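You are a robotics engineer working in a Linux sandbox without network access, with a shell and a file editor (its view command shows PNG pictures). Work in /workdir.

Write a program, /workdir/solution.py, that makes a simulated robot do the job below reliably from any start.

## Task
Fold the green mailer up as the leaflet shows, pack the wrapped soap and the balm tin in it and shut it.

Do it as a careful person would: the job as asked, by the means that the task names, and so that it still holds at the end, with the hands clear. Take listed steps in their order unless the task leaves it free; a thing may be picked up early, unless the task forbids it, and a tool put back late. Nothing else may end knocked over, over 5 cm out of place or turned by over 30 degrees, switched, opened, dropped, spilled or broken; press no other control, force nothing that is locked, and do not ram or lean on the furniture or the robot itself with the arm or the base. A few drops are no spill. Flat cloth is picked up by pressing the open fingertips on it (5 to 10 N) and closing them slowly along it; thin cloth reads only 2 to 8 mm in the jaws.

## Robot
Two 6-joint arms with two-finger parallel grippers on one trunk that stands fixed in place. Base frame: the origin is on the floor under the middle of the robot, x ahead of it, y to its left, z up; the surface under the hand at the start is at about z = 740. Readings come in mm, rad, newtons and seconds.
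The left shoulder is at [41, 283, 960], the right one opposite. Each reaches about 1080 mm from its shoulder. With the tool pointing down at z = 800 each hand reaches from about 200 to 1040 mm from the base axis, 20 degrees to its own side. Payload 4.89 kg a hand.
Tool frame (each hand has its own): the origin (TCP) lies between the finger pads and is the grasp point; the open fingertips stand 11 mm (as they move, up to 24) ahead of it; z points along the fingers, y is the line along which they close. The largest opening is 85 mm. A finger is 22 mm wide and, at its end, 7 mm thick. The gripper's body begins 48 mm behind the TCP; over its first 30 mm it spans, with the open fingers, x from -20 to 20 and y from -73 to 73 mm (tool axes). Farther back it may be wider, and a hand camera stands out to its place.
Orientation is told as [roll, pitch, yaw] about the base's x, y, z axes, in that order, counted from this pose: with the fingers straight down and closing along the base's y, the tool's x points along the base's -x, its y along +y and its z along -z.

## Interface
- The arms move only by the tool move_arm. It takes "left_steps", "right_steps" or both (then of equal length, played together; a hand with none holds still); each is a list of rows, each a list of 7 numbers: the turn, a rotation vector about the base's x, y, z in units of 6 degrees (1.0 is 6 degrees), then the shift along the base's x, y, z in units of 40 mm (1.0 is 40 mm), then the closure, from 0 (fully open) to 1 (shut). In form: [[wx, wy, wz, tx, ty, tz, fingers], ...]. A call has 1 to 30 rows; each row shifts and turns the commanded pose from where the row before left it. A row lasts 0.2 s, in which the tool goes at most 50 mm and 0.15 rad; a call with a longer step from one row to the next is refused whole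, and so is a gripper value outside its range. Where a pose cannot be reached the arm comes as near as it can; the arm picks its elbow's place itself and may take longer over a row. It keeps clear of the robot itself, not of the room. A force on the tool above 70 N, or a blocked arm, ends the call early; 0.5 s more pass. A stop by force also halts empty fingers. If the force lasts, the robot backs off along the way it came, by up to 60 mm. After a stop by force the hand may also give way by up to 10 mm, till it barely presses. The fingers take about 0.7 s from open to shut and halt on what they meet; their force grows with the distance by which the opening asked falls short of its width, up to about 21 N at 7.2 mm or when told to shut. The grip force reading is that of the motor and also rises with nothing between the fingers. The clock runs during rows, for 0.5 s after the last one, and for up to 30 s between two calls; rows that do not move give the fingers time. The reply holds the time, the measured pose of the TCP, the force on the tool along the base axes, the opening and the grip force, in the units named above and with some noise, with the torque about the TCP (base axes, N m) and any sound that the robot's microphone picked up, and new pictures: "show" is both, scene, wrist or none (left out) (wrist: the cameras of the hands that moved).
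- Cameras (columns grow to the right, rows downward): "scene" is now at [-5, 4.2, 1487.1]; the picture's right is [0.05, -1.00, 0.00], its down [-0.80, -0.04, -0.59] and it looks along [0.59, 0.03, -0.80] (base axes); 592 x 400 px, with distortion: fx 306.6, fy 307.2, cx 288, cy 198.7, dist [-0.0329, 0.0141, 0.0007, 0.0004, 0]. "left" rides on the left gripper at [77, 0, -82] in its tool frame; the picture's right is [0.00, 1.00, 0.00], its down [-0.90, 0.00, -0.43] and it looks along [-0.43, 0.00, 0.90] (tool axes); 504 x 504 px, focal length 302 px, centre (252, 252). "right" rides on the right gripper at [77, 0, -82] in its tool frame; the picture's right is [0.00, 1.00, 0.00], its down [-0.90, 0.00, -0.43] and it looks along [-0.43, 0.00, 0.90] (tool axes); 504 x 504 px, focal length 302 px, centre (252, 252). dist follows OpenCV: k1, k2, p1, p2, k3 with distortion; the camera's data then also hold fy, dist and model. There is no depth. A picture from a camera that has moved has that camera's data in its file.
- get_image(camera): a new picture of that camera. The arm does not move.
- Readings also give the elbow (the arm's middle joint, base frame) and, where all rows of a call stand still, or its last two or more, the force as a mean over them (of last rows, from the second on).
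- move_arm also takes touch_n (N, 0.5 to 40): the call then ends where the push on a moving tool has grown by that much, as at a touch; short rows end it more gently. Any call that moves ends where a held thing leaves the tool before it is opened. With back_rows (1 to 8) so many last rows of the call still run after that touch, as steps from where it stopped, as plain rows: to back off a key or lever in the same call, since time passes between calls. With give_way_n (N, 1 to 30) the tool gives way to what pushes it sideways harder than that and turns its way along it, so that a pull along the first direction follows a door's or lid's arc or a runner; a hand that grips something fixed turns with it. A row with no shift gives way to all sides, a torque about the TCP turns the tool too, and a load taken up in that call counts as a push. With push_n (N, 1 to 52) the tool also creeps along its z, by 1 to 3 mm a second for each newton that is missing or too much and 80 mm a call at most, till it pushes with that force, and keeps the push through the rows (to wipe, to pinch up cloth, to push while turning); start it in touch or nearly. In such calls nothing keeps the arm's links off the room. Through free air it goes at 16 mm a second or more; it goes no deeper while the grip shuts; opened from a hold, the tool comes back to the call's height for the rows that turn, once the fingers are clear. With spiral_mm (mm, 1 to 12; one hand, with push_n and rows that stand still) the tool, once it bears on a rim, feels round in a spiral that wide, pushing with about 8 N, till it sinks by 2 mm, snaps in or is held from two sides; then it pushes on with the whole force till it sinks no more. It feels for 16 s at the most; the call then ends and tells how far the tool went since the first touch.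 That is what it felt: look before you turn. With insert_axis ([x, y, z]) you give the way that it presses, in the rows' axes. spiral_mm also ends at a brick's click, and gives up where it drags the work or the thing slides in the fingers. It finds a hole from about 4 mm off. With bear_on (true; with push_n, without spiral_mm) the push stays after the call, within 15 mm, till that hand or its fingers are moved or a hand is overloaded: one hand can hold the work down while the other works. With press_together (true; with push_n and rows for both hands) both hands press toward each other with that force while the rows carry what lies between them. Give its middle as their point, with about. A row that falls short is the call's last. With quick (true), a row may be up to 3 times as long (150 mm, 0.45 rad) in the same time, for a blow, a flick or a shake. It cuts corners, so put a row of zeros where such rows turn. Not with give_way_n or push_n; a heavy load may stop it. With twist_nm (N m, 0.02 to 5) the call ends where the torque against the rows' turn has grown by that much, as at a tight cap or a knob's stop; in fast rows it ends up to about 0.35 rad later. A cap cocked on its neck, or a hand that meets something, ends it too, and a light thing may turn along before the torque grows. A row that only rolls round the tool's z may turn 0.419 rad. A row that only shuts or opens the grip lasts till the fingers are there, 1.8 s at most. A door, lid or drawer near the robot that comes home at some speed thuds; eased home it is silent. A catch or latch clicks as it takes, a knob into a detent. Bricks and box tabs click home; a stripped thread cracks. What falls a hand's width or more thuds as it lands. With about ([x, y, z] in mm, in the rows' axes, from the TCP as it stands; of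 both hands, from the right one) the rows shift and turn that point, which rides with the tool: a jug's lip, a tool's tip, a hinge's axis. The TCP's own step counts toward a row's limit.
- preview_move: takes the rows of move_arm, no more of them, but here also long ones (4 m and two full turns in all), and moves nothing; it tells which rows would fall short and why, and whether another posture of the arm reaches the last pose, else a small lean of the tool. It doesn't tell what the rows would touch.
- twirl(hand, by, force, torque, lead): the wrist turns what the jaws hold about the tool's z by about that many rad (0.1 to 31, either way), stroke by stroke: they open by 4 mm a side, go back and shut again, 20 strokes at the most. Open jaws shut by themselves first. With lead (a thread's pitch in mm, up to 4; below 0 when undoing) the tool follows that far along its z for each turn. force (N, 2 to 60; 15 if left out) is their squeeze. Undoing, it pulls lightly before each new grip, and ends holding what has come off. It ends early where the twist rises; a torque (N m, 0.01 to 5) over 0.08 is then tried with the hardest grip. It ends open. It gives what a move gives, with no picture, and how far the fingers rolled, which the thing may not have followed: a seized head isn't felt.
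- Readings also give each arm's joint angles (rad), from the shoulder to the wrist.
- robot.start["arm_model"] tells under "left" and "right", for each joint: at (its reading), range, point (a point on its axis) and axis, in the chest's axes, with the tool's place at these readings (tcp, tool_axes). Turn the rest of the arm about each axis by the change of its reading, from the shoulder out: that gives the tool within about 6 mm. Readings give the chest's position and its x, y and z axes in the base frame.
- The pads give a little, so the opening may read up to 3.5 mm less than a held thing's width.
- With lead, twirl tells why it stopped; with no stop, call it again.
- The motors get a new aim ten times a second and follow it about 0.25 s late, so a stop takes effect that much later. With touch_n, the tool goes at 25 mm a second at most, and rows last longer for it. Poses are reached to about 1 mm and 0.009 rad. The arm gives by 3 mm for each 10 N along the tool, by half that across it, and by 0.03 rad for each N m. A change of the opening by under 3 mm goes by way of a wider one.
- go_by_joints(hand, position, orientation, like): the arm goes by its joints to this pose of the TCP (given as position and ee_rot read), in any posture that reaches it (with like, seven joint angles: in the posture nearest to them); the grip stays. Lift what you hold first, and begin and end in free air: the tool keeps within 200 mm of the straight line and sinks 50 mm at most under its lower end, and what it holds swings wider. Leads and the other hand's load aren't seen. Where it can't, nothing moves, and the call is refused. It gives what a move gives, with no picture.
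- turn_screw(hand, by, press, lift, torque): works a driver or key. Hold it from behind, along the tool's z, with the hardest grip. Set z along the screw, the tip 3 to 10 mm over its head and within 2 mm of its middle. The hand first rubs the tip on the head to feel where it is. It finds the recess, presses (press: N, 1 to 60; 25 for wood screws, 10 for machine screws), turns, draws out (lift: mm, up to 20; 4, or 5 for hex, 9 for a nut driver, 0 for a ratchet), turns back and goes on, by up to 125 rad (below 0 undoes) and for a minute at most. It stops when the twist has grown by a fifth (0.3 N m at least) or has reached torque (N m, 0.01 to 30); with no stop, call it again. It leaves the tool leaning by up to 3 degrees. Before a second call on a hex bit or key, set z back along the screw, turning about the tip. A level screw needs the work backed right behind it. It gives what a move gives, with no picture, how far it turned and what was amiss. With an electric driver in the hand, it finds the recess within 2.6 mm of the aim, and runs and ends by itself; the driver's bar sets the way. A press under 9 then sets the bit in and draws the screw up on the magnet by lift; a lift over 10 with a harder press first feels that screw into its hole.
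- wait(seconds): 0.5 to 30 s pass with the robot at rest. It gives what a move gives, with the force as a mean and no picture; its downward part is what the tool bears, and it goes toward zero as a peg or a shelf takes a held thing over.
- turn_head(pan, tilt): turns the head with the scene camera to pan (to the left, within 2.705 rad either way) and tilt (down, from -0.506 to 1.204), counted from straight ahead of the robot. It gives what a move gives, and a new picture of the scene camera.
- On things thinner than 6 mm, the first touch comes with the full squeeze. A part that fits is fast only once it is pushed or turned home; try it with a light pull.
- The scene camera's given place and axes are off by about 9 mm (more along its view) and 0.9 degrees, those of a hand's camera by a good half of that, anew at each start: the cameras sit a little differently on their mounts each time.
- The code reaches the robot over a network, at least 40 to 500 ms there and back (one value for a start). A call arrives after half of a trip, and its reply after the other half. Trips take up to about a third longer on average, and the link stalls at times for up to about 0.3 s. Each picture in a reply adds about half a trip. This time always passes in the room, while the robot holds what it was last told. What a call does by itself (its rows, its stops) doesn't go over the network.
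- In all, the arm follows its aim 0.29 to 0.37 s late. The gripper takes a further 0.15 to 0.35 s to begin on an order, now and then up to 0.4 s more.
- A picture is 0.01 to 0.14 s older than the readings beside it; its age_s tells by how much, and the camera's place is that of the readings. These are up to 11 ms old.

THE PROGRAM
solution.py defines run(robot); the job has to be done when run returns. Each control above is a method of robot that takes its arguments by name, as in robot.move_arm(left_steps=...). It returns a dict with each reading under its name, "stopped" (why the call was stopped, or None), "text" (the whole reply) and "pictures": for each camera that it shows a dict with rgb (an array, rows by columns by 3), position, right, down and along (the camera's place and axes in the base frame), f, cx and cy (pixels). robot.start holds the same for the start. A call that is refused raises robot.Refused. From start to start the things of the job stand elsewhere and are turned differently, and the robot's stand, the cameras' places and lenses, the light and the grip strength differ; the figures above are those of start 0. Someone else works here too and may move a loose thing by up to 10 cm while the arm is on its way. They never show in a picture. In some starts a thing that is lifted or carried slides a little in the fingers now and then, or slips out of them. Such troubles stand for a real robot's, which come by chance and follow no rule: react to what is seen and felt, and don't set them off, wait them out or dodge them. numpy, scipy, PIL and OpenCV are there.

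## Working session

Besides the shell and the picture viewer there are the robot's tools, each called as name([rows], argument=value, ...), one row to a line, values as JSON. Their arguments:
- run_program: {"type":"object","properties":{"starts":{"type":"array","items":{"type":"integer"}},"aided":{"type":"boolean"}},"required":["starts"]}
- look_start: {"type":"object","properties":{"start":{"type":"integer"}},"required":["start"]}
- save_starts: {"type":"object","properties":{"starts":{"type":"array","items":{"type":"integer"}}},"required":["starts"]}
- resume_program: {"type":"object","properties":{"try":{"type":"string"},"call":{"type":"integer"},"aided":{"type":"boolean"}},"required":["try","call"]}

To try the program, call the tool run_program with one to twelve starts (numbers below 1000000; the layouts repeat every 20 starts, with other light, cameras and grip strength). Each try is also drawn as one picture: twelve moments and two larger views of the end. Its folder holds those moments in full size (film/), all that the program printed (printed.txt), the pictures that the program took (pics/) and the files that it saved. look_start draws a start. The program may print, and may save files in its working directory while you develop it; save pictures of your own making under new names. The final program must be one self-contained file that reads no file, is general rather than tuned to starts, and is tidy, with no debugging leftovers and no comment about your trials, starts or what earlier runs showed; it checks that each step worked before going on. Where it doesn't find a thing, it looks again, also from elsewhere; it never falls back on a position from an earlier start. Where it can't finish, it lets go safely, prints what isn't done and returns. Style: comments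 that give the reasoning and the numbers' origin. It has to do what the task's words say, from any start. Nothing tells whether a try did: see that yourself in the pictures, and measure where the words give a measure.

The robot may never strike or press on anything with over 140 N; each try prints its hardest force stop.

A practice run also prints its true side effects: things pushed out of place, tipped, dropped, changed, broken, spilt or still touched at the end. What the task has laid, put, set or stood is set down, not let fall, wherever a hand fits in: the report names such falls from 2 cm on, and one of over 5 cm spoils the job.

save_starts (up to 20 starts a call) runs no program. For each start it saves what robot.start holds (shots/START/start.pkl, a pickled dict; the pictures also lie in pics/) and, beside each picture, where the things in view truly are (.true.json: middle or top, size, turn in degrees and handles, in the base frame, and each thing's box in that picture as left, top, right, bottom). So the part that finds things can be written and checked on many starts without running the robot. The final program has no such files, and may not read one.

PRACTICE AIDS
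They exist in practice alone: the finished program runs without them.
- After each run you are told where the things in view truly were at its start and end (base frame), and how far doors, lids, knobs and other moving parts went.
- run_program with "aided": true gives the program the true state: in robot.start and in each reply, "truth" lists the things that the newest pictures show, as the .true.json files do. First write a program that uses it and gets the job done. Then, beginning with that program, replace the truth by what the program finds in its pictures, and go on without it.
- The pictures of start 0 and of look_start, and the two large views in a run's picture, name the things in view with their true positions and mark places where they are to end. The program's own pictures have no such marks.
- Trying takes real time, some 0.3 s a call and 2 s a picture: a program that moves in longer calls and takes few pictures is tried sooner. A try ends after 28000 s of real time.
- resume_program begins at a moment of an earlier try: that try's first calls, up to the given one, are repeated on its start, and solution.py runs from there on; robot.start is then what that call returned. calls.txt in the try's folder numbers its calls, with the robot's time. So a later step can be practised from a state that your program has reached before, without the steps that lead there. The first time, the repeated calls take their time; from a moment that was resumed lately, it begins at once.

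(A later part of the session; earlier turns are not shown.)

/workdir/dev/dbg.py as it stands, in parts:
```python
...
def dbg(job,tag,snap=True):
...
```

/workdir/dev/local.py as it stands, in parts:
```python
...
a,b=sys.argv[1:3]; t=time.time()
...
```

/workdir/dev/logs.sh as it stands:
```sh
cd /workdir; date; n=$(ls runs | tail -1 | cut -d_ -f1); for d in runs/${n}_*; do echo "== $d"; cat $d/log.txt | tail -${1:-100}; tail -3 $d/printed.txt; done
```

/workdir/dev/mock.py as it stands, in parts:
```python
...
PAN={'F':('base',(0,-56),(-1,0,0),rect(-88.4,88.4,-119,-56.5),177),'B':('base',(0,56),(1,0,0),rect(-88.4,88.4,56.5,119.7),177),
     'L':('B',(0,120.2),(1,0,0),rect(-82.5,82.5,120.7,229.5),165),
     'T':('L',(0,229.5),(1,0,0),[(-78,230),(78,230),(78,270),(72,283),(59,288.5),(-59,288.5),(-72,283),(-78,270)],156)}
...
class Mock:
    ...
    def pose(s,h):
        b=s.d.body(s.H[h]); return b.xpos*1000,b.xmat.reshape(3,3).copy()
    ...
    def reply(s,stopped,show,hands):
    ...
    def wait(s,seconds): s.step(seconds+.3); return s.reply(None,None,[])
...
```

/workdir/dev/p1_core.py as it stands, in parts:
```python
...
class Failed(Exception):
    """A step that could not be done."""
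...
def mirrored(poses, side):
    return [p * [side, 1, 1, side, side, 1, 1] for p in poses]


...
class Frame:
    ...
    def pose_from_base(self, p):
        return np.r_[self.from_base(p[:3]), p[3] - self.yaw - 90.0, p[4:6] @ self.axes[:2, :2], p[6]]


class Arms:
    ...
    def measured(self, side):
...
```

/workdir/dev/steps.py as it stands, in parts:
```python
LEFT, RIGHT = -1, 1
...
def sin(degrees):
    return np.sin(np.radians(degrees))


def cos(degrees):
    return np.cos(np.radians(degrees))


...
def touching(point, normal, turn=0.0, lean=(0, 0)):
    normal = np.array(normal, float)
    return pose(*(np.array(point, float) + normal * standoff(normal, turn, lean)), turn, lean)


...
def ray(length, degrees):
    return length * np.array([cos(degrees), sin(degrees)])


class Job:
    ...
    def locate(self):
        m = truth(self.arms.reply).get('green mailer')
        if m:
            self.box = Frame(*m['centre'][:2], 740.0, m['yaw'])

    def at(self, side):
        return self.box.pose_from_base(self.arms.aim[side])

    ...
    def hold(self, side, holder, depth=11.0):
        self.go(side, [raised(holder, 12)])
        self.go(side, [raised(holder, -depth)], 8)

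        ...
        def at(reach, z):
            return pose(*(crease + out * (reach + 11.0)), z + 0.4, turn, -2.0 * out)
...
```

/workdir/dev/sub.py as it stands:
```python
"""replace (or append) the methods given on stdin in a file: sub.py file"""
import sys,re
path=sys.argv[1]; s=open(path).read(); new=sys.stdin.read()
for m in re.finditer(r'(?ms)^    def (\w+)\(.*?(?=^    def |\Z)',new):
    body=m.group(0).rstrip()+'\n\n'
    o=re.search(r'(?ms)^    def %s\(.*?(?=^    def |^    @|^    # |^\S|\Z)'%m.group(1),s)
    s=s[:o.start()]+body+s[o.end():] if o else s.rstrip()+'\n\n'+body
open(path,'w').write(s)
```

```bash
cd /workdir; sh dev/logs.sh 48
```

```text
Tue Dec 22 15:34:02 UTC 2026
== runs/020_start46
#4 t176 r3: Lf[-3,-2,26] box[0,0,1;0,0] F=80 B=82 lfe=92 rfe=92 lbe=92 rbe=89 ro=89 rt=10 ri=116
#5 t180 pinched: Lf[-3,-1,26] Rf[-2,0,2] box[0,0,1;0,0] F=81 rfe=90 ro=90 rt=50 ri=127
  ++key left_mean force [-1.21, 2.6, 24.39]
  ++key right_mean force [-3.37, -0.63, 28.05]
#6 t182 down 2: Lf[-3,-1,24] Rf[0,-3,28] box[0,0,1;0,0] rt=62 ri=116
#7 t183 down -4: Lf[-3,-1,24] Rf[0,-1,39] box[0,0,1;0,0] F=82 rt=72 ri=105
#8 t185 down -7: Lf[-3,0,24] Rf[1,-3,47] box[0,0,1;0,0] B=83 rfe=91
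#9 t187 held: Lf[-3,0,24] Rf[1,-3,47] box[0,0,1;0,0] 
#10 t190 shut: Lf[-3,-1,25] Rf[0,-4,46] box[0,0,1;0,0] F=83 rfe=90 rt=86 ri=95 AIMr[-2,-1,15,0,1,0,7]
clock: 189.7
left_position: [517.4, 21.2, 767.2]
left_ee_rot: [0.084, -0.319, -1.431]
left_ft_force: [0.0, 2.3, 22.7]
left_mean force: [-1.25, 2.49, 24.63]
left_moment: [0.1, -0.02, -0.03]
left_opening: 0.0
left_finger_force: 19.9
left_joint angles: [0.401, 0.583, 0.0, 2.051, 2.873, 1.344, -0.99]
left_elbow: [270.0, 321.1, 1313.2]
right_position: [543.6, -112.5, 769.3]
right_ee_rot: [-0.003, -0.532, 0.175]
right_ft_force: [-3.7, 0.1, 45.5]
right_mean force: [-3.9, -1.08, 45.77]
right_moment: [-0.56, 3.42, 0.15]
right_opening: 6.7
right_finger_force: 29.8
right_joint angles: [0.375, 0.625, 0.0, 2.238, 3.384, 1.674, 0.173]
right_elbow: [288.7, -321.1, 1305.9]
right joints allow a turn about the tool's z of: [2.793, -3.142]
chest position: [-1.2, 0.3, 959.8]
chest axes: [[1.0, 0.0, 0.0012], [0.0, 1.0, -0.0002], [-0.0012, 0.0002, 1.0]]
head pan, tilt: [-0.127, 0.997]
  ## 11 heard: click, click
  ++key heard click, click
  CLICK ['heard: click, click']
#11 t193 held: Lf[-3,-1,24] Rf[0,-2,44] box[0,0,1;0,0] B=84 rt=90 ri=91 AIMr[-2,-1,15,0,2,0,7]
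#13 t197 open: Lf[-2,-2,26] box[0,0,1;0,0] ro=90 rt=89
#15 t202 done: Lf[-2,-2,26] box[0,0,1;0,0] 
```

```bash
cd /workdir
cat dev/mock.py dev/local.py; ls /tmp/st_*
```

```text
"""My own rough stand-in for the robot, built from measurements: for clearances and code errors only."""
import numpy as np, mujoco, cv2, time
from scipy.spatial.transform import Rotation as Rot
from scipy.spatial import ConvexHull
R0=np.diag([-1.,1,-1]); T=1.5
def mir(P,s,t=1): return [(x*s,y*t) for x,y in P]
def rect(a,b,c,d): return [(a,c),(b,c),(b,d),(a,d)]
EAR=[(88.9,58.3),(136,58.3),(140,62.3),(140,104),(115,117.8),(88.9,118.5)]
WING=[(83,122),(92,123),(103,128),(120,142),(139,168),(139,205),(83,225)]
PAN={'F':('base',(0,-56),(-1,0,0),rect(-88.4,88.4,-119,-56.5),177),'B':('base',(0,56),(1,0,0),rect(-88.4,88.4,56.5,119.7),177),
     'L':('B',(0,120.2),(1,0,0),rect(-82.5,82.5,120.7,229.5),165),
     'T':('L',(0,229.5),(1,0,0),[(-78,230),(78,230),(78,270),(72,283),(59,288.5),(-59,288.5),(-72,283),(-78,270)],156)}
NAMES={'F':'front wall','B':'back wall','L':'lid','T':'tuck flap'}
for n,s,nn in (('l',-1,'left'),('r',1,'right')):
    ax=(0,-s,0)
    PAN[n+'fe']=('F',(88.4*s,-88),ax,mir(EAR,s,-1),60); PAN[n+'be']=('B',(88.4*s,88),ax,mir(EAR,s),60)
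    PAN[n+'o']=('base',(90.7*s,0),ax,mir(rect(91.2,154.7,-57,57),s),112)
    PAN[n+'t']=(n+'o',(154.7*s,0),ax,mir(rect(154.9,159.5,-54.2,54.2),s),108)
    PAN[n+'i']=(n+'t',(159.7*s,0),ax,mir([(159.9,-54.2),(221.7,-51),(221.7,51),(159.9,54.2)],s),108)
    PAN[n+'w']=('L',(82.5*s,174),ax,mir(WING,s),103)
    for k,v in dict(fe='front ear',be='back ear',o='outer wall',t='wall top',i='inner wall',w='lid wing').items(): NAMES[n+k]=nn+' '+v
def f(v,k=1e-3): return ' '.join('%g'%(x*k) for x in np.ravel(v))
def xml(m,soap,tin,edge):
    assets=''
    def body(n):
        nonlocal assets
        par,piv,ax,poly,L=PAN[n]; pp=(0,0) if par=='base' else PAN[par][1]
        V=[(x-piv[0],y-piv[1],z) for x,y in poly for z in (-T/2,T/2)]
        assets+=f'<mesh name="{n}" vertex="{f(V)}"/>'
        return f'<body name="{n}" pos="{f((piv[0]-pp[0],piv[1]-pp[1],0))}"><joint name="{n}" axis="{f(ax,1)}" stiffness="{L*3.6e-4}" damping="{L*1.5e-5}" armature="3e-5" frictionloss="{L*1.5e-5}" range="-90 178"/><geom name="{n}" class="card" type="mesh" mesh="{n}"/>'+''.join(body(c) for c in PAN if PAN[c][0]==n)+'</body>'
    card=f'<body name="base" pos="{f((m[0],m[1],740+T/2))}" euler="0 0 {m[2]}"><joint name="base" type="free" armature="1e-4"/><geom name="base" class="card" type="box" size="{f((90.7,56,T/2))}"/>'+''.join(body(c) for c in PAN if PAN[c][0]=='base')+'</body>'
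    hands=act=eq=''
    for h in 'lr':
        fing=''
            n=f'{h}{i}'
            fing+=f'''<body gravcomp="1" pos="{f((0,12.7*s,-83))}"><joint name="{n}" axis="{-s} 0 0" armature="0.003" damping="0.3"/><geom name="{h}_knuckle{i}" class="hand" type="box" size="{f((19.5,5,27))}" pos="{f((0,0,28))}"/>
             <body gravcomp="1" pos="{f((0,0,57.15))}"><joint name="{n}b" axis="{s} 0 0" armature="0.003"/>
              <geom name="{h}_pad{i}" class="hand" type="box" size="{f((11,3.5,20))}" pos="{f((0,-3.33*s,30.15))}" friction="0.9" priority="2" condim="4"/>
              <geom name="{h}_fol{i}" class="hand" type="box" size="{f((8,3.3,20))}" pos="{f((0,3.5*s,23))}"/>
              <geom name="{h}_fol2{i}" class="hand" type="box" size="{f((14,12,6))}" pos="{f((0,8*s,0))}"/></body></body>
             <body gravcomp="1" pos="{f((0,0,0))}"><joint name="{n}c" type="slide" axis="0 {s} 0" armature="1"/><geom name="{h}_link{i}" class="hand" type="capsule" size="0.009" fromto="{f((0,22*s,-30,0,34*s,-44))}"/></body>
             <geom name="{h}_link2{i}" class="hand" type="capsule" size="0.011" fromto="{f((0,42*s,-55,0,57*s,-73))}"/>'''
            eq+=f'<joint joint1="{n}b" joint2="{n}" solref="0.004 1" solimp="0.99 0.999 0.001"/><joint joint1="{n}c" joint2="{n}" polycoef="0.0055 0.054 0 0 0"/>'
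        eq+=f'<joint joint1="{h}0" joint2="{h}1" solref="0.02 1"/>'
        act+=f'<position name="{h}" joint="{h}0" kp="35" kv="1.5" forcerange="-2.4 2.4"/>'
        hands+=f'''<body name="{h}" gravcomp="1" pos="0.5 {0.3 if h=='l' else -0.3} 1.0" quat="0 0 1 0"><joint name="{h}" type="free"/><inertial pos="0 0 0" mass="12" diaginertia=".15 .15 .15"/>
          <geom name="{h}_palm" class="hand" type="box" size="{f((20,38,25))}" pos="{f((0,0,-78))}"/>
          <geom name="{h}_body" class="hand" type="cylinder" size="{f((39,90))}" pos="{f((0,0,-190))}"/>
          <geom name="{h}_box" class="hand" type="box" size="{f((13,18,26))}" pos="{f((-46,0,-110))}"/>
          <geom name="{h}_cam" class="hand" type="box" size="{f((13,15,16))}" pos="{f((85,0,-100))}" euler="0 -25 0"/>{fing}</body>'''
    return f'''<mujoco><option timestep="0.001" integrator="implicitfast" cone="elliptic" impratio="10"><flag multiccd="enable"/></option>
    <default><geom solref="0.003 1" solimp="0.98 0.999 0.0005"/><default class="card"><geom density="300" friction="0.3" contype="1" conaffinity="1" rgba=".23 .40 .25 1"/></default>
    <default class="hand"><geom friction="0.5" contype="0" conaffinity="1" density="800" rgba=".13 .12 .1 1"/></default></default><asset>{assets}</asset>
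    <worldbody><geom name="table" type="box" size=".36 .68 .02" pos="{f((edge+360,0,720))}" friction="0.3" rgba=".45 .28 .16 1"/>{card}{hands}
    <body name="soap" pos="{f((soap[0],soap[1],750))}" euler="0 0 {soap[2]}"><freejoint/><geom name="soap" type="box" size=".0375 .024 .01" mass=".08" friction=".4" rgba=".75 .6 .2 1"/></body>
    <body name="tin" pos="{f((tin[0],tin[1],749))}"><freejoint/><geom name="tin" type="cylinder" size=".026 .009" mass=".04" friction=".4" rgba=".7 .66 .58 1"/></body>
    </worldbody><equality>{eq}</equality><actuator>{act}</actuator></mujoco>'''
def arm_points(h,p,R):
    s=1 if h=='left' else -1; z=R[:,2]; W=p-242*z; d=W[:2]-[60,420*s]
    a=np.arctan2(d[1],d[0])+s*np.arcsin(min(1,134/np.linalg.norm(d))); r=np.array([np.cos(a),np.sin(a),0]); l=np.array([-r[1],r[0],0])
    ax=np.cross(z,l); sing=np.linalg.norm(ax); ax/=sing; w2=W-100*ax; w1=w2+127*s*l; sh=np.array([60,420*s,960.])
    u,v=(w1-sh)@r,(w1-sh)[2]; D=np.hypot(u,v); c=np.clip((425**2+D*D-392**2)/(2*425*D),-1,1); e=np.arctan2(v,u)+np.arccos(c)
    el=sh+425*(np.cos(e)*r+[0,0,np.sin(e)]); q6=np.degrees(np.arctan2(np.cross(-ax,R[:,0])@-z,-ax@R[:,0]))
    return dict(caps=[(W-45*z,p-110*z,42,'tool'),(w2-45*ax,W,42,'w2'),(w1+45*s*l,w2,42,'w1'),(el-7*s*l,w1,40,'fore'),(sh-138*s*l,el-138*s*l,58,'upper')],reach=D,q6=q6,sing=sing)
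def segd(a,b,c,d):
    t=np.linspace(0,1,12)[:,None]; return np.linalg.norm((a+(b-a)*t)[:,None]-(c+(d-c)*t)[None],axis=2).min()
class Refused(Exception): pass
class Mock:
    Refused=Refused
    def __init__(s,m=(522,-26,-90),soap=(431,300,-143),tin=(432,-361),edge=300,render=False):
        s.m=mujoco.MjModel.from_xml_string(xml(m,soap,tin,edge)); s.d=mujoco.MjData(s.m); s.render=render
        s.H={'left':'l','right':'r'}; s.cmd={}; s.g={}; s.film=[]; s.touch={}; s.near={}; s.sound=None; s.locked=set()
        for h,n in s.H.items():
            for i in '01':
                for b in ('','b'): s.d.joint(n+i+b).qpos=0.696
                s.d.joint(n+i+'c').qpos=0.043
            s.g[h]=0
        mujoco.mj_forward(s.m,s.d)
        for h in s.H: s.cmd[h]=s.pose(h)
        s.aim=dict(s.cmd); s.gaim=dict(s.g); s.F={h:np.zeros(3) for h in s.H}
        s.q=np.array([s.m.joint(n).qposadr[0] for n in PAN]); s.rng=np.random.default_rng(0)
        s.jid=np.array([s.m.joint(n).id for n in PAN]); s.top=np.full(len(PAN),0.157); s.My=np.array([PAN[n][4] for n in PAN])*0.07/177
        for n in 'lr':
            a=s.m.joint(n).dofadr[0]; s.m.dof_damping[a:a+3]=350; s.m.dof_damping[a+3:a+6]=4
        s.names=[s.m.geom(i).name for i in range(s.m.ngeom)]; s.shape=[s.hull(i) for i in range(s.m.ngeom)]
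        s.hg={n:[i for i,k in enumerate(s.names) if k.startswith(n+'_')] for n in 'lr'}
        s.step(0.2); s.start=s.reply(None,'both',list(s.H))
    def pose(s,h):
        b=s.d.body(s.H[h]); return b.xpos*1000,b.xmat.reshape(3,3).copy()
    def step(s,dur,goal={}):
        n=max(1,round(dur/0.01)); a=dict(s.aim); Rs={h:Rot.from_rotvec(np.outer(np.arange(1,n+1)/n,Rot.from_matrix(g[1]@a[h][1].T).as_rotvec())).as_matrix()@a[h][1] for h,g in goal.items()}
        for k in range(n):
            for h,nm in s.H.items():
                if h in goal: s.aim[h]=(a[h][0]+(goal[h][0]-a[h][0])*(k+1)/n,Rs[h][k])
                p,R=s.pose(h); F=R@((R.T@(s.aim[h][0]-p))*[2.2,3,3.3]); E=s.aim[h][1]@R.T
                b=s.d.body(nm); b.xfrc_applied[:3]=F; b.xfrc_applied[3:]=16*np.array([E[2,1]-E[1,2],E[0,2]-E[2,0],E[1,0]-E[0,1]])
                s.F[h]=-F+350*s.d.joint(nm).qvel[:3]
                s.gaim[h]+=np.clip(s.g[h]-s.gaim[h],-0.014,0.014)
                s.d.actuator(nm).ctrl=np.arcsin((85*(1-s.gaim[h])-(7.2 if s.gaim[h]>0.995 else 0))/114.3-0.1028)
            th=s.d.qpos[s.q]; r=s.m.qpos_spring[s.q]; over=np.abs(th-r)-0.157; sg=np.sign(th-r)
            r=r+sg*(np.maximum(0,over-0.9*abs(r))*0.3+np.maximum(0,over-0.587*abs(r))*0.63*0.01/1.9); s.m.qpos_spring[s.q]=r
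            s.top=np.maximum(s.top,abs(th)); s.m.jnt_stiffness[s.jid]=s.My*(1+0.05*s.top)/(0.157+0.47*(s.top-0.157))
            for c in 'lr':
                if c not in s.locked and abs(s.ang(c+'t')-90)<25 and abs(s.ang(c+'o')-90)<8 and s.ang(c+'t')+s.ang(c+'i')>177: s.locked.add(c); s.sound='click'
                if c in s.locked:
                    for j in 'oti': s.m.joint(c+j).stiffness=1.5; s.m.qpos_spring[s.m.joint(c+j).qposadr]=np.pi/2
            mujoco.mj_step(s.m,s.d,10)
        s.watch()
    def cf(s,h):
        F=np.zeros(3); w=np.zeros(6); G=s.hg[s.H[h]]
        for i,(a,b) in enumerate(s.d.contact.geom):
            if a in G or b in G:
                mujoco.mj_contactForce(s.m,s.d,i,w); F+=(1 if b in G else -1)*(w[:3]@s.d.contact.frame[i].reshape(3,3))
        return F
    def watch(s):
        w=np.zeros(6)
        for i,(a,b) in enumerate(s.d.contact.geom):
            a,b=s.names[a],s.names[b]
            if 'table' in (a,b) and '_' not in a+b: continue
            mujoco.mj_contactForce(s.m,s.d,i,w)
            if w[0]>0.05:
                k='-'.join(sorted((a.rstrip('01'),b.rstrip('01')),key=lambda x:'_' not in x)); s.touch[k]=max(s.touch.get(k,0),w[0])
        A={h:arm_points(h,*s.pose(h)) for h in s.H}
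        def near(k,v): s.near[k]=min(s.near.get(k,1e9),v)
        for h,a in A.items():
            if a['reach']>790: near(h+' reach',817-a['reach'])
            if abs(a['q6'])>160: near(h+' q6',175-abs(a['q6']))
            if a['sing']<0.3: near(h+' sing',a['sing']*57)
            for c in a['caps']:
                if min(c[0][2],c[1][2])-c[2]<760: near(h+c[3]+'-table',min(c[0][2],c[1][2])-c[2]-740)
                g=s.d.body('T'); e=[g.xpos*1000+g.xmat.reshape(3,3)@[x,59,0] for x in (-70,70)]; d=segd(c[0],c[1],*e)-c[2]
                if d<10 and c[3]!='tool': near(h+c[3]+'-flap',d)
        for c in A['left']['caps'][:3]:
            for e in A['right']['caps'][:3]:
                d=segd(c[0],c[1],e[0],e[1])-c[2]-e[2]
                if d<30: near(c[3]+'/'+e[3],d)
        if np.linalg.norm(s.pose('left')[0]-s.pose('right')[0])<260:
            d,a,b=min((mujoco.mj_geomDistance(s.m,s.d,a,b,0.03,None),a,b) for a in s.hg['l'] for b in s.hg['r'])
            if d<0.02: near(s.names[a]+'/'+s.names[b],d*1000)
    def ang(s,n): return float(np.degrees(s.d.joint(n).qpos[0]))
    def hull(s,i):
        t,z=s.m.geom_type[i],s.m.geom_size[i]*1000; a=np.linspace(0,2*np.pi,16,endpoint=False)
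        if t==7: k=s.m.geom_dataid[i]; V=s.m.mesh_vert[s.m.mesh_vertadr[k]:][:s.m.mesh_vertnum[k]]*1000.
        elif t==6: V=np.array([[x,y,w] for x in (-1,1) for y in (-1,1) for w in (-1,1)])*z
        else: V=np.array([[z[0]*np.cos(x),z[0]*np.sin(x),w*(z[1]+(z[0]*.7 if t==3 else 0))] for x in (a if t==5 else a[::2]) for w in (-1,1)])
        V=V.astype(float); faces=[]
        for e in np.unique(np.round(ConvexHull(V).equations,3),axis=0):
            P=V[V@e[:3]>(V@e[:3]).max()-0.3]
            if len(P)<3: continue
            c=P.mean(0); u=P[0]-c; faces.append((P[np.argsort(np.arctan2((P-c)@np.cross(e[:3],u),(P-c)@u))],e[:3]))
        return faces
    def draw(s,pos,axes,fl,w,h,edges=False):
        im=np.full((h,w,3),(120,110,90),np.uint8); Z=np.zeros((h,w),np.float32)
        for i,faces in enumerate(s.shape):
            R=axes@s.d.geom_xmat[i].reshape(3,3); p=axes@(s.d.geom_xpos[i]*1000-pos)
            if s.names[i].endswith('cam') and np.linalg.norm(p)<40: continue
            for P,n in faces:
                P=P@R.T+p; n=R@n; d=P[0]@n
                if d>=0 or P[:,2].max()<10: continue
                if P[:,2].min()<10:
                    Q=[]
                    for a,b in zip(P,np.roll(P,-1,0)):
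                        if a[2]>=10: Q.append(a)
                        if (a[2]>=10)!=(b[2]>=10): Q.append(a+(b-a)*(10-a[2])/(b[2]-a[2]))
                    P=np.array(Q)
                uv=P[:,:2]/P[:,2:]*fl+[w/2-.5,h/2-.5]; x0,y0=np.clip(np.floor(uv.min(0)),0,[w,h]).astype(int); x1,y1=np.clip(np.ceil(uv.max(0))+1,0,[w,h]).astype(int)
                if x1<=x0 or y1<=y0: continue
                X=np.arange(x0,x1,dtype=np.float32)[None]; Y=np.arange(y0,y1,dtype=np.float32)[:,None]; dm=np.full((y1-y0,x1-x0),1e9,np.float32)
                for a,b in zip(uv,np.roll(uv,-1,0)):
                    e=(b-a)/(np.linalg.norm(b-a)+1e-9); dm=np.minimum(dm,(X-a[0])*e[1]-(Y-a[1])*e[0])
                iz=(n[0]*(X+.5-w/2)/fl+n[1]*(Y+.5-h/2)/fl+n[2])/d; k=(dm>=0)&(iz>Z[y0:y1,x0:x1]); Z[y0:y1,x0:x1][k]=iz[k]
                col=s.m.geom_rgba[i,:3]*255*(0.75+0.3*(axes.T@n)@[-.3,.3,.9])*(1.5 if edges else 1); im[y0:y1,x0:x1][k]=np.clip(col,0,255)
                if edges: im[y0:y1,x0:x1][k&(dm<0.7)]=0
        return im
    def snap(s,tag,eye=(-260,-300,260),fl=520):
        c=s.d.body('base').xpos*1000+[0,0,60]; z=-np.array(eye,float); z/=np.linalg.norm(z); x=np.cross(z,[0,0,1]); x/=np.linalg.norm(x)
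        im=s.draw(c+eye,np.array([x,np.cross(z,x),z]),fl,400,330,True); cv2.putText(im,str(tag),(3,14),0,.5,(255,255,0)); s.film.append(im)
    def save(s,path,cols=4):
        F=s.film+[s.film[0]*0]*(-len(s.film)%cols); cv2.imwrite(path,np.vstack([np.hstack(F[i:i+cols]) for i in range(0,len(F),cols)])[:,:,::-1])
    def picture(s,c):
        if c=='scene': pos=np.array([-5,4,1487.]); A=np.array([[0,-1,0],[-.8,0,-.6],[.6,0,-.8]]); fl,w,h=300,592,400
        else:
            p,R=s.pose(c); pos=p+R@[77,0,-82]; A=np.array([[0,1,0],[-.9025,0,-.4307],[-.4307,0,.9025]])@R.T; fl,w,h=301.9,504,504
        return dict(rgb=s.draw(pos+A.T@[2,-3,2],Rot.from_rotvec([.005,-.006,.004]).as_matrix()@A,fl,w,h) if s.render else None,position=pos,right=A[0],down=A[1],along=A[2],f=fl,cx=w/2,cy=h/2,age_s=.05)
    def reply(s,stopped,show,hands):
        r=dict(stopped=stopped,clock=s.d.time,text='sound: '+s.sound if s.sound else '',pictures={})
        if s.sound: r['sound']=s.sound; s.sound=None
        for h,n in s.H.items():
            p,R=s.pose(h); r[h+'_position']=list(p); r[h+'_ee_rot']=list(Rot.from_matrix(R@R0).as_euler('xyz')); r[h+'_ft_force']=r[h+'_mean force']=list(s.cf(h))
            r[h+'_opening']=max(0,sum((np.sin(s.d.joint(n+i).qpos[0])+.1028)*57.15 for i in '01')); r[h+'_moment']=[0,0,0]; r[h+'_finger_force']=0
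        for c in {'both':['scene']+hands,'scene':['scene'],'wrist':hands}.get(show,[]): r['pictures'][c]=s.picture(c)
        def th(b,n):
            b=s.d.body(b); return dict(name=n,centre=list(np.round(b.xpos*1000,1).tolist()),yaw=round(float(np.degrees(np.arctan2(b.xmat[3],b.xmat[0]))),1),tilt=round(float(np.degrees(np.arccos(min(1,b.xmat[8]))))))
        r['truth']=[th('base','green mailer'),th('soap','wrapped soap'),th('tin','balm tin')]+[dict(name='green mailer '+NAMES[n],now=s.ang(n)) for n in PAN]
        return r
    def move_arm(s,left_steps=None,right_steps=None,show=None,touch_n=None,**kw):
        rows={h:np.array(v,float) for h,v in (('left',left_steps),('right',right_steps)) if v is not None}; stopped=None
        for v in rows.values():
            if not 1<=len(v)<=30 or len({len(x) for x in rows.values()})>1 or np.linalg.norm(v[:,:3],axis=1).max()*np.radians(6)>.15 or np.linalg.norm(v[:,3:6],axis=1).max()>1.25 or v[:,6].min()<0 or v[:,6].max()>1: raise Refused('bad rows')
        F0={h:s.cf(h) for h in rows}
        for i in range(len(v)):
            a=dict(s.cmd); n=max(1,int(max(np.linalg.norm(v[i,3:6])*40 for v in rows.values())/0.4)) if touch_n else 1
            for k in range(1,n+1):
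                for h,v in rows.items(): s.cmd[h]=(a[h][0]+v[i,3:6]*40*k/n,Rot.from_rotvec(v[i,:3]*np.radians(6)*k/n).as_matrix()@a[h][1]); s.g[h]=v[i,6]
                s.step(max(0.2/n,0.02),{h:s.cmd[h] for h in rows})
                if any(np.linalg.norm(s.cf(h)-F0[h])>(touch_n or 999) or np.linalg.norm(s.F[h])>140 or np.linalg.norm(s.cf(h))>70 for h in rows):
                    stopped='the force on the tool changed by as much as was asked' if touch_n else 'force'
                    for h in s.H: s.cmd[h]=s.aim[h]=s.pose(h)
                    break
            if stopped: break
        s.step(0.8); return s.reply(stopped,show,list(rows))
    def wait(s,seconds): s.step(seconds+.3); return s.reply(None,None,[])
    def get_image(s,camera): s.step(.3); r=s.reply(None,None,[]); r['pictures'][camera]=s.picture(camera); return r
    def turn_head(s,pan,tilt): return s.get_image('scene')
"""usage: local.py from_state to_state step step ...   (steps are python expressions on job)"""
import sys,pickle,os,time
os.chdir('/workdir/dev'); sys.path.insert(0,'.')
import mock
src=''.join(open(f).read() for f in ('p1_core.py','dbg.py','steps.py')).replace("open('log.txt','w')","__import__('sys').stdout")
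exec(src)
a,b=sys.argv[1:3]; t=time.time()
if a=='-': job=Job(Counted(mock.Mock()))
else: job=pickle.load(open(f'/tmp/st_{a}.pkl','rb'))
M=job.arms.robot.r; M.film=[]
try:
    for e in sys.argv[3:]: exec(e)
finally:
    if M.film: M.film=M.film[-16:]; M.save('/tmp/a.png')
M.film=[]; pickle.dump(job,open(f'/tmp/st_{b}.pkl','wb')); print('real %.0f s'%(time.time()-t))
/tmp/st_0.pkl
/tmp/st_a.pkl
/tmp/st_b.pkl
/tmp/st_c.pkl
/tmp/st_x.pkl
```

```bash
cd /workdir; python3 dev/sub.py dev/steps.py <<'EOF'
    def roll_over(self, side):
        def astride(inner, outer, y=0, lean=-13):
            span = np.subtract(inner, outer)
            x, z = np.add(inner, outer) / 2
            return pose(x, y, z, 0, (np.degrees(np.arctan2(span[1], -span[0])), lean), np.hypot(*span))

        def go(poses, step=15, **options):
            if not self.go(side, mirrored(poses, side), step, loose=True, **options):
                raise Failed('stopped')
        go([astride((190, 94), (230, 58))], 40)
        go([astride((135, 94), (175, 58)), astride((95, 99), (135, 60)), astride((70, 97), (108, 56)), astride((55, 88), (92.5, 54))], 10)
        go([astride((52, 70), (92.5, 54)), astride((58, 50), (92.5, 46), 5, -22)], 6)
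        dbg(self, 'r3')
        go([astride((70, 37), (92.5, 37), 10, -32), astride((82.5, 28), (92.5, 28), 15, -32)], 3)
        for attempt in range(3):
            go([astride((82.5, -7), (92.5, -7), 15, -32)], 3, rest=3)
            dbg(self, 'down')
            go([pose(88.2, 15, -7, 0, (0, -32), 0)], 2, rest=3)
            dbg(self, 'shut')
            for _ in range(3):
                if 'click' in self.arms.reply.get('heard', ''):
                    return
                self.arms.wait(1.5)
                dbg(self, 'held')
        raise Failed('no click')

    def grip_wall(self, side):
        self.go(side, mirrored([pose(88.2, 15, 15, 0, (0, -32), 0)], side), 6)
        self.go(side, mirrored([pose(88.2, 15, 15, 0, (0, -32), 20), pose(88.2, -25, 42, 0, (0, -32), 20)], side), 10, loose=True)
        self.go(side, mirrored([pose(88.2, -25, 42, 0, (0, -32), 0)], side), rest=2)
        self.go(side, mirrored([pose(88.2, -25, 37, 0, (0, -32), 0)], side), 3)
        dbg(self, 'gripped')

    def leave_wall(self, side):
        here = self.at(side)
        here[2] = self.box.pose_from_base(self.arms.measured(side))[2] + 1
        self.go(side, [here, here + pose(0, 0, 0, gap=24)], 6, loose=True)
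        self.go(side, [here + pose(0, -30, 85 - here[2], gap=24)], 20)

    def ridge_hold(self, side):
        holder = mirrored([pose(95, -25, 64, -90, (25, -20))], side)[0]
        self.go(side, [holder + pose(25 * side, -10, 40)])
        self.hold(side, holder, 5)
        dbg(self, 'ridge')

    def fold_wing(self, side, over=170):
        def on_wing(a, lean, r=42):
            hinge = np.interp(a, (0, 30, 90, 150), (66, 55, 62, 72))
            normal = (sin(a), cos(a), 0)
            return touching((82.5 + r * cos(a) + 0.75 * sin(a), hinge - r * sin(a) + 0.75 * cos(a), 112), normal, 0, lean)
        self.go(side, mirrored([pose(180, 20, 130, 0, (55, 0)), pose(175, 100, 115, 0, (55, 0)), pose(126, 100, 112, 0, (55, 0))], side))
        path = [on_wing(0, (55, 5)), on_wing(30, (55, 0)), on_wing(60, (50, -15)), on_wing(90, (42, -30)), on_wing(115, (30, -42)), on_wing(140, (20, -50)), on_wing(over, (12, -52))]
        for k in (2, 4):
            self.go(side, mirrored(path[k - 2:k], side), 12)
            dbg(self, 'wing')
        self.go(side, mirrored(path[4:], side), 12, rest=10)
        dbg(self, 'wing over')
        self.go(side, mirrored([on_wing(140, (20, -50), 50), pose(70, -15, 118, 0, (25, -45))], side), 25)
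        dbg(self, 'wing free')

    def shut_lid(self, side, gap=50.0):
        x = 30.0
        hinge = np.array([56.0, 65.0])

        def jaws(front, lean, gap=gap):
            y, z = front + ray(gap / 2, -lean)
            return pose(x, y, z, 90, (10, lean), gap)

        def clasp(lid, flap, r=36):
            front = hinge + ray(109.3, 90 + lid) + ray(r, 90 + lid + flap) + ray(1.0, lid + flap)
            under = (hinge - front) @ ray(1, lid) + 1.0
            lean = np.degrees(np.arccos(min(1.0, under / gap))) - lid
            return jaws(front, min(lean, 10.0))

        def go(poses, step=10, **options):
            self.go(side, mirrored(poses, side), step, loose=True, **options)
        go([pose(150, -20, 200, 45, (20, -15), 0), pose(120, 60, 250, 90, (10, 5), gap), jaws(np.array([62, 230]), 10)], 40)
        dbg(self, 'above')
        for lid, flap in ((0, 48), (15, 60), (30, 80), (42, 98), (52, 108), (60, 108), (68, 104)):
            go([clasp(lid, flap)])
            dbg(self, f'L{lid} T{flap}')
        go([jaws(np.array([-92, 88]), -10, 80)], 10)
        dbg(self, 'wide')
        go([jaws(np.array([-105, 50]), -10, 80)], 6, rest=10)
        dbg(self, 'pressed')
        go([jaws(np.array([-105, 130]), -10, 80)], 10, rest=5, show='both')
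        dbg(self, 'free')
EOF
cat >> dev/mock.py <<'EOF'
    def put(s,**a):
        for n,v in a.items():
            s.d.joint(n).qpos=np.radians(v); s.m.qpos_spring[s.m.joint(n).qposadr]=np.radians(v); s.top[list(PAN).index(n)]=max(.157,np.radians(v)*1.7)
EOF
python3 dev/local.py - d "M.put(F=87,B=87,T=46,**{c+k:90 for c in 'lr' for k in ('fe','be','o','t','i')})" "job.arms.wait(1); dbg(job,'')" "job.both({LEFT:[pose(-88.2,15,80,0,(0,-32),20)],RIGHT:[pose(140,-20,120,0,(30,-20),0)]}); job.go(LEFT,[pose(-88.2,15,15,0,(0,-32),20)])" "job.grip_wall(LEFT)" "job.fold_wing(RIGHT)" "job.ridge_hold(RIGHT)" "job.leave_wall(LEFT)" "job.fold_wing(LEFT)"
```

```text
  ## 1 sound: click
  CLICK ['sound: click']
#1 t1 :  box[0,0,1;0,0] F=87 B=87 T=46 lfe=90 rfe=90 lbe=90 rbe=90 lo=90 lt=90 li=90 ro=90 rt=90 ri=90  |  
#7 t11 gripped: Lf[0,3,8] box[1,1,1;0,0] lt=91 AIMl[1,0,4,0,0,0,6]  | lfe-lo:0 lfe-li:2 lbe-lo:0 lbe-li:2 l_pad-lo:28 l_pad-li:25 
#9 t15 wing: Lf[1,0,5] box[1,0,1;-0,0] B=91 L=7 rw=18 AIMl[0,0,2,0,0,0,6]  | lfe-li:0 l_pad-lo:22 l_pad-li:23 lbe-li:0 r_pad-rw:1 B-lt:0 B-li:0 B-rt:0 
#10 t17 wing: Lf[0,-1,4] box[0,1,1;0,0] L=2 rw=86 AIMl[0,0,1,0,0,0,6]  | B-lt:0 B-li:0 B-rt:0 r_pad-rw:2 l_pad-lo:24 l_pad-li:15 lbe-li:0 
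#11 t21 wing over: Lf[-1,1,2] Rf[1,-1,-0] box[0,2,2;0,1] B=87 L=-7 lt=90 rw=169 AIMl[1,0,0,0,0,0,6]  | r_fol-rw:1 r_pad-rw:2 l_pad-lo:23 l_pad-li:16 lfe-lo:1 lbe-lo:2 lbe-lt:4 rbe-rt:1 
#12 t23 wing free: Lf[0,-1,3] box[1,1,1;0,0] B=89 L=0 rw=97 AIMl[0,0,0,0,0,0,6]  | r_pad-rw:1 lbe-lt:3 rbe-rt:1 l_pad-lo:24 l_pad-li:16 
#15 t29 ridge: Rf[1,0,16] box[1,1,1;0,0] rw=97 AIMl[0,0,0,0,0,0,6]  | l_pad-lo:27 l_pad-li:16 r_pad-rt:11 rfe-ro:0 rbe-ro:0 
#19 t37 wing: Lf[-1,1,0] Rf[2,-1,13] box[-2,-1,1;2,0] B=91 L=6 rfe=91 rbe=91 lw=15  | rfe-ro:0 rbe-ro:3 l_pad-lo:21 l_pad-li:11 r_pad-rt:12 l_pad-lw:1 B-rt:0 B-ri:0 B-lt:0 
#20 t39 wing: Lf[-1,1,0] Rf[3,0,13] box[-2,-2,1;2,0] lw=88  | rfe-ro:0 B-lt:0 B-rt:0 B-ri:0 l_pad-lw:2 rbe-ro:2 r_pad-rt:10 
#21 t43 wing over: Rf[3,0,12] box[1,8,1;-4,0] B=87 L=-5 lw=156  | rfe-ro:2 B-lt:0 B-rt:0 l_pad-lw:3 rbe-ro:4 r_pad-rt:11 B-ri:0 rfe-ri:0 lbe-lt:2 rbe-rt:4 
#22 t45 wing free: Rf[3,0,11] box[1,9,1;-5,0] L=0 lw=90  | rfe-ro:2 l_pad-lw:1 lbe-lt:1 rbe-ro:1 rbe-rt:3 r_pad-rt:9 rfe-ri:0 
real 13 s
```

```bash
cd /workdir; python3 dev/sub.py dev/steps.py <<'EOF'
    def grip_wall(self, side):
        def astride(y, z, gap):
            return pose(88.2 * side, y, z, 0, (0, -32), gap)
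        if self.at(side)[2] < 10:
            self.go(side, [astride(15, 15, 0), astride(15, 15, 20), astride(-25, 42, 20)], 8, loose=True)
        else:
            self.go(side, [astride(-60, 95, 30)], rest=1)
            self.go(side, [astride(-25, 42, 30)], 15)
        self.go(side, [astride(-25, 42, 0)], rest=2)
        self.go(side, [astride(-25, 36, 0)], 3)
        dbg(self, 'gripped')

    def ridge_hold(self, side):
        holder = mirrored([pose(95, -10, 64, 90, (28, -5), 50)], side)[0]
        self.go(side, [holder + pose(35 * side, -40, 30), holder + pose(15 * side, 0, 20)])
        self.hold(side, holder, 6)
        dbg(self, 'ridge')

    def finish(self):
        self.grip_wall(LEFT)
        self.leave_wall(RIGHT)
        self.locate()
        self.fold_wing(RIGHT)
        self.grip_wall(RIGHT)
        self.leave_wall(LEFT)
        self.locate()
        self.fold_wing(LEFT)
        self.ridge_hold(LEFT)
        self.leave_wall(RIGHT)
        self.locate()
        self.shut_lid(RIGHT)
EOF
python3 dev/local.py - d "M.put(F=87,B=87,T=46,**{c+k:90 for c in 'lr' for k in ('fe','be','o','t','i')})" "job.arms.wait(1); dbg(job,'')" "job.grip_wall(RIGHT)" "job.finish()" | cut -c1-260
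```

```text
  ## 1 sound: click
  CLICK ['sound: click']
#1 t1 :  box[0,0,1;0,0] F=87 B=87 T=46 lfe=90 rfe=90 lbe=90 rbe=90 lo=90 lt=90 li=90 ro=90 rt=90 ri=90  |  
#5 t8 gripped: Rf[-1,2,12] box[0,1,1;0,0] rt=91 AIMr[1,0,5,0,0,0,6]  | r_pad-ro:22 r_pad-ri:22 rfe-ri:0 rbe-ri:0 
#9 t15 gripped: Lf[0,-2,13] Rf[0,1,4] box[1,1,1;-0,0] lt=91 AIMl[0,0,5,0,0,0,6] AIMr[1,0,1,0,0,0,6]  | rbe-ri:0 r_pad-ro:26 r_pad-ri:24 rfe-ri:0 rbe-ro:0 l_pad-lo:22 l_pad-li:22 lfe-li:0 lbe-li:0 
#13 t23 wing: Lf[1,-1,3] box[0,-1,1;-0,0] B=91 L=7 rt=90 rw=17 AIMl[0,0,1,0,0,0,6]  | l_pad-lo:24 l_pad-li:22 r_pad-ro:21 r_pad-ri:11 lfe-li:0 lbe-li:0 r_pad-rw:1 B-lt:0 B-li:0 
#14 t25 wing: Lf[0,-1,2] Rf[1,1,-0] box[0,0,1;0,0] L=4 rw=85 AIMl[0,0,1,0,0,0,6]  | B-lt:1 B-li:0 B-rt:0 r_pad-rw:2 l_pad-lo:22 l_pad-li:18 
#15 t29 wing over: Lf[-1,1,1] Rf[1,-1,-0] box[-1,1,2;0,1] B=87 L=-7 lfe=91 lt=90 rw=170 AIMl[1,0,0,0,0,0,6]  | B-lt:0 B-li:0 r_fol-rw:1 l_pad-lo:23 l_pad-li:16 lfe-lo:1 r_pad-rw:2 lbe-lo:3 lbe-li:0 lbe-lt:4 rbe-rt:1 
#16 t31 wing free: Lf[1,-1,1] box[0,0,1;0,0] B=89 L=0 rw=98 AIMl[0,0,0,0,0,0,6]  | r_pad-rw:1 lbe-lt:4 rbe-rt:1 l_pad-lo:24 l_pad-li:17 
#20 t37 gripped: Rf[-1,-2,14] box[0,1,1;0,0] B=88 lfe=90 rt=91 rw=97 AIMl[0,0,0,0,0,0,6] AIMr[0,0,5,0,0,0,6]  | l_pad-lo:23 l_pad-li:19 r_pad-ro:21 r_pad-ri:22 rfe-ri:0 rbe-ri:0 
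#24 t45 wing: Lf[0,2,-1] Rf[0,-2,4] box[0,-1,1;0,0] B=91 L=7 lw=17 AIMr[0,0,1,0,0,0,6]  | rfe-ri:0 rbe-ri:0 l_pad-lo:11 l_pad-li:11 r_pad-ro:25 r_pad-ri:24 l_pad-F:0 B-lt:0 B-rt:1 B-ri:0 l_pad-lw:1 
#25 t47 wing: Rf[0,1,2] box[1,0,1;0,0] L=2 lw=85 AIMr[0,0,1,0,0,0,6]  | B-rt:1 B-ri:1 l_pad-lw:2 r_pad-ro:20 r_pad-ri:17 
#26 t51 wing over: Lf[-1,-1,-0] Rf[1,1,1] box[1,1,2;-0,1] B=87 L=-7 rfe=91 rt=90 lw=169 AIMr[1,0,0,0,0,0,6]  | l_pad-lw:2 l_fol-lw:1 r_pad-ro:23 r_pad-ri:13 rbe-ro:1 rfe-ro:1 rfe-ri:0 rbe-rt:4 lbe-lt:1 rbe-ri:0 
#27 t53 wing free: Rf[0,1,1] box[0,0,1;0,0] B=90 L=0 lw=98 AIMr[0,0,0,0,0,0,6]  | l_pad-lw:1 lbe-lt:1 rbe-rt:3 r_pad-ro:22 r_pad-ri:17 B-rt:0 
#30 t60 ridge: Lf[-2,1,20] box[0,1,1;0,0] B=88 lfe=91 rfe=90 lbe=91 lw=97 AIMr[0,0,0,0,0,0,6]  | r_pad-ro:26 r_pad-ri:18 l_pad-lt:19 lfe-lo:0 lbe-lo:2 
#33 t67 above: Lf[-5,0,15] box[2,0,1;0,0]   | lfe-lo:2 lbe-lo:4 l_pad-lt:19 r_pad-ro:11 r_pad-ri:11 
#34 t69 L0 T48: Lf[-5,0,14] box[3,0,1;0,0] L=2 T=56  | lfe-lo:1 lbe-lo:3 l_pad-lt:15 r_pad-T:0 
#35 t71 L15 T60: Lf[-5,0,13] box[3,0,1;0,0] B=91 L=14 T=63  | lfe-lo:1 r_pad-T:1 lbe-lo:4 l_pad-lt:15 B-lt:0 B-li:0 B-rt:0 
#36 t73 L30 T80: Lf[-4,0,12] Rf[1,-1,1] box[3,0,1;0,0] L=30 T=81  | lfe-lo:1 B-lt:0 B-li:0 B-rt:0 r_pad-T:2 lbe-lo:3 l_pad-lo:13 
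#37 t74 L42 T98: Lf[-4,0,12] Rf[1,-1,1] box[4,1,1;1,0] L=42 T=97  | lfe-lo:1 B-lt:0 B-rt:0 r_pad-T:2 lbe-lo:3 l_pad-lo:13 
#38 t75 L52 T108: Lf[-1,0,1] Rf[1,0,1] box[4,5,1;2,0] L=54 T=100  | lfe-lo:0 r_pad-T:2 lbe-lo:3 l_pad-lo:12 r_pad-L:3 B-lt:0 
#39 t77 L60 T108: Rf[1,0,1] box[4,5,1;2,0] F=89 L=61  | B-lt:0 B-rt:0 r_pad-L:4 r_pad-T:7 lbe-lo:0 l_pad-lo:1 F-T:4 B-li:0 lfe-lo:0 
#40 t78 L68 T104:  box[4,5,1;2,0] F=90 L=70 T=94  | lfe-lo:0 B-lt:0 B-li:0 B-rt:0 r_pad-L:3 r_pad-T:2 lbe-lo:0 l_pad-lo:1 
#41 t79 wide:  box[5,3,1;1,0] F=88 L=63 T=57 lbe=90  | lfe-lo:0 B-lt:0 B-rt:0 r_pad-T:0 lbe-lo:0 l_pad-lt:1 r_pad-L:1 l_pad-lo:1 
#42 t84 pressed: Rf[0,1,9] box[6,0,1;-0,0] F=91 L=89 T=42 lfe=90  | B-lt:1 B-rt:1 l_pad-lo:1 r_pad-L:10 B-li:1 F-T:4 F-li:1 F-ri:1 B-ri:1 
#43 t87 free:  box[8,-6,1;-3,0] F=88 L=55 T=56  | B-lt:0 B-li:0 B-rt:0 r_pad-L:1 l_pad-lo:0 
real 30 s
```

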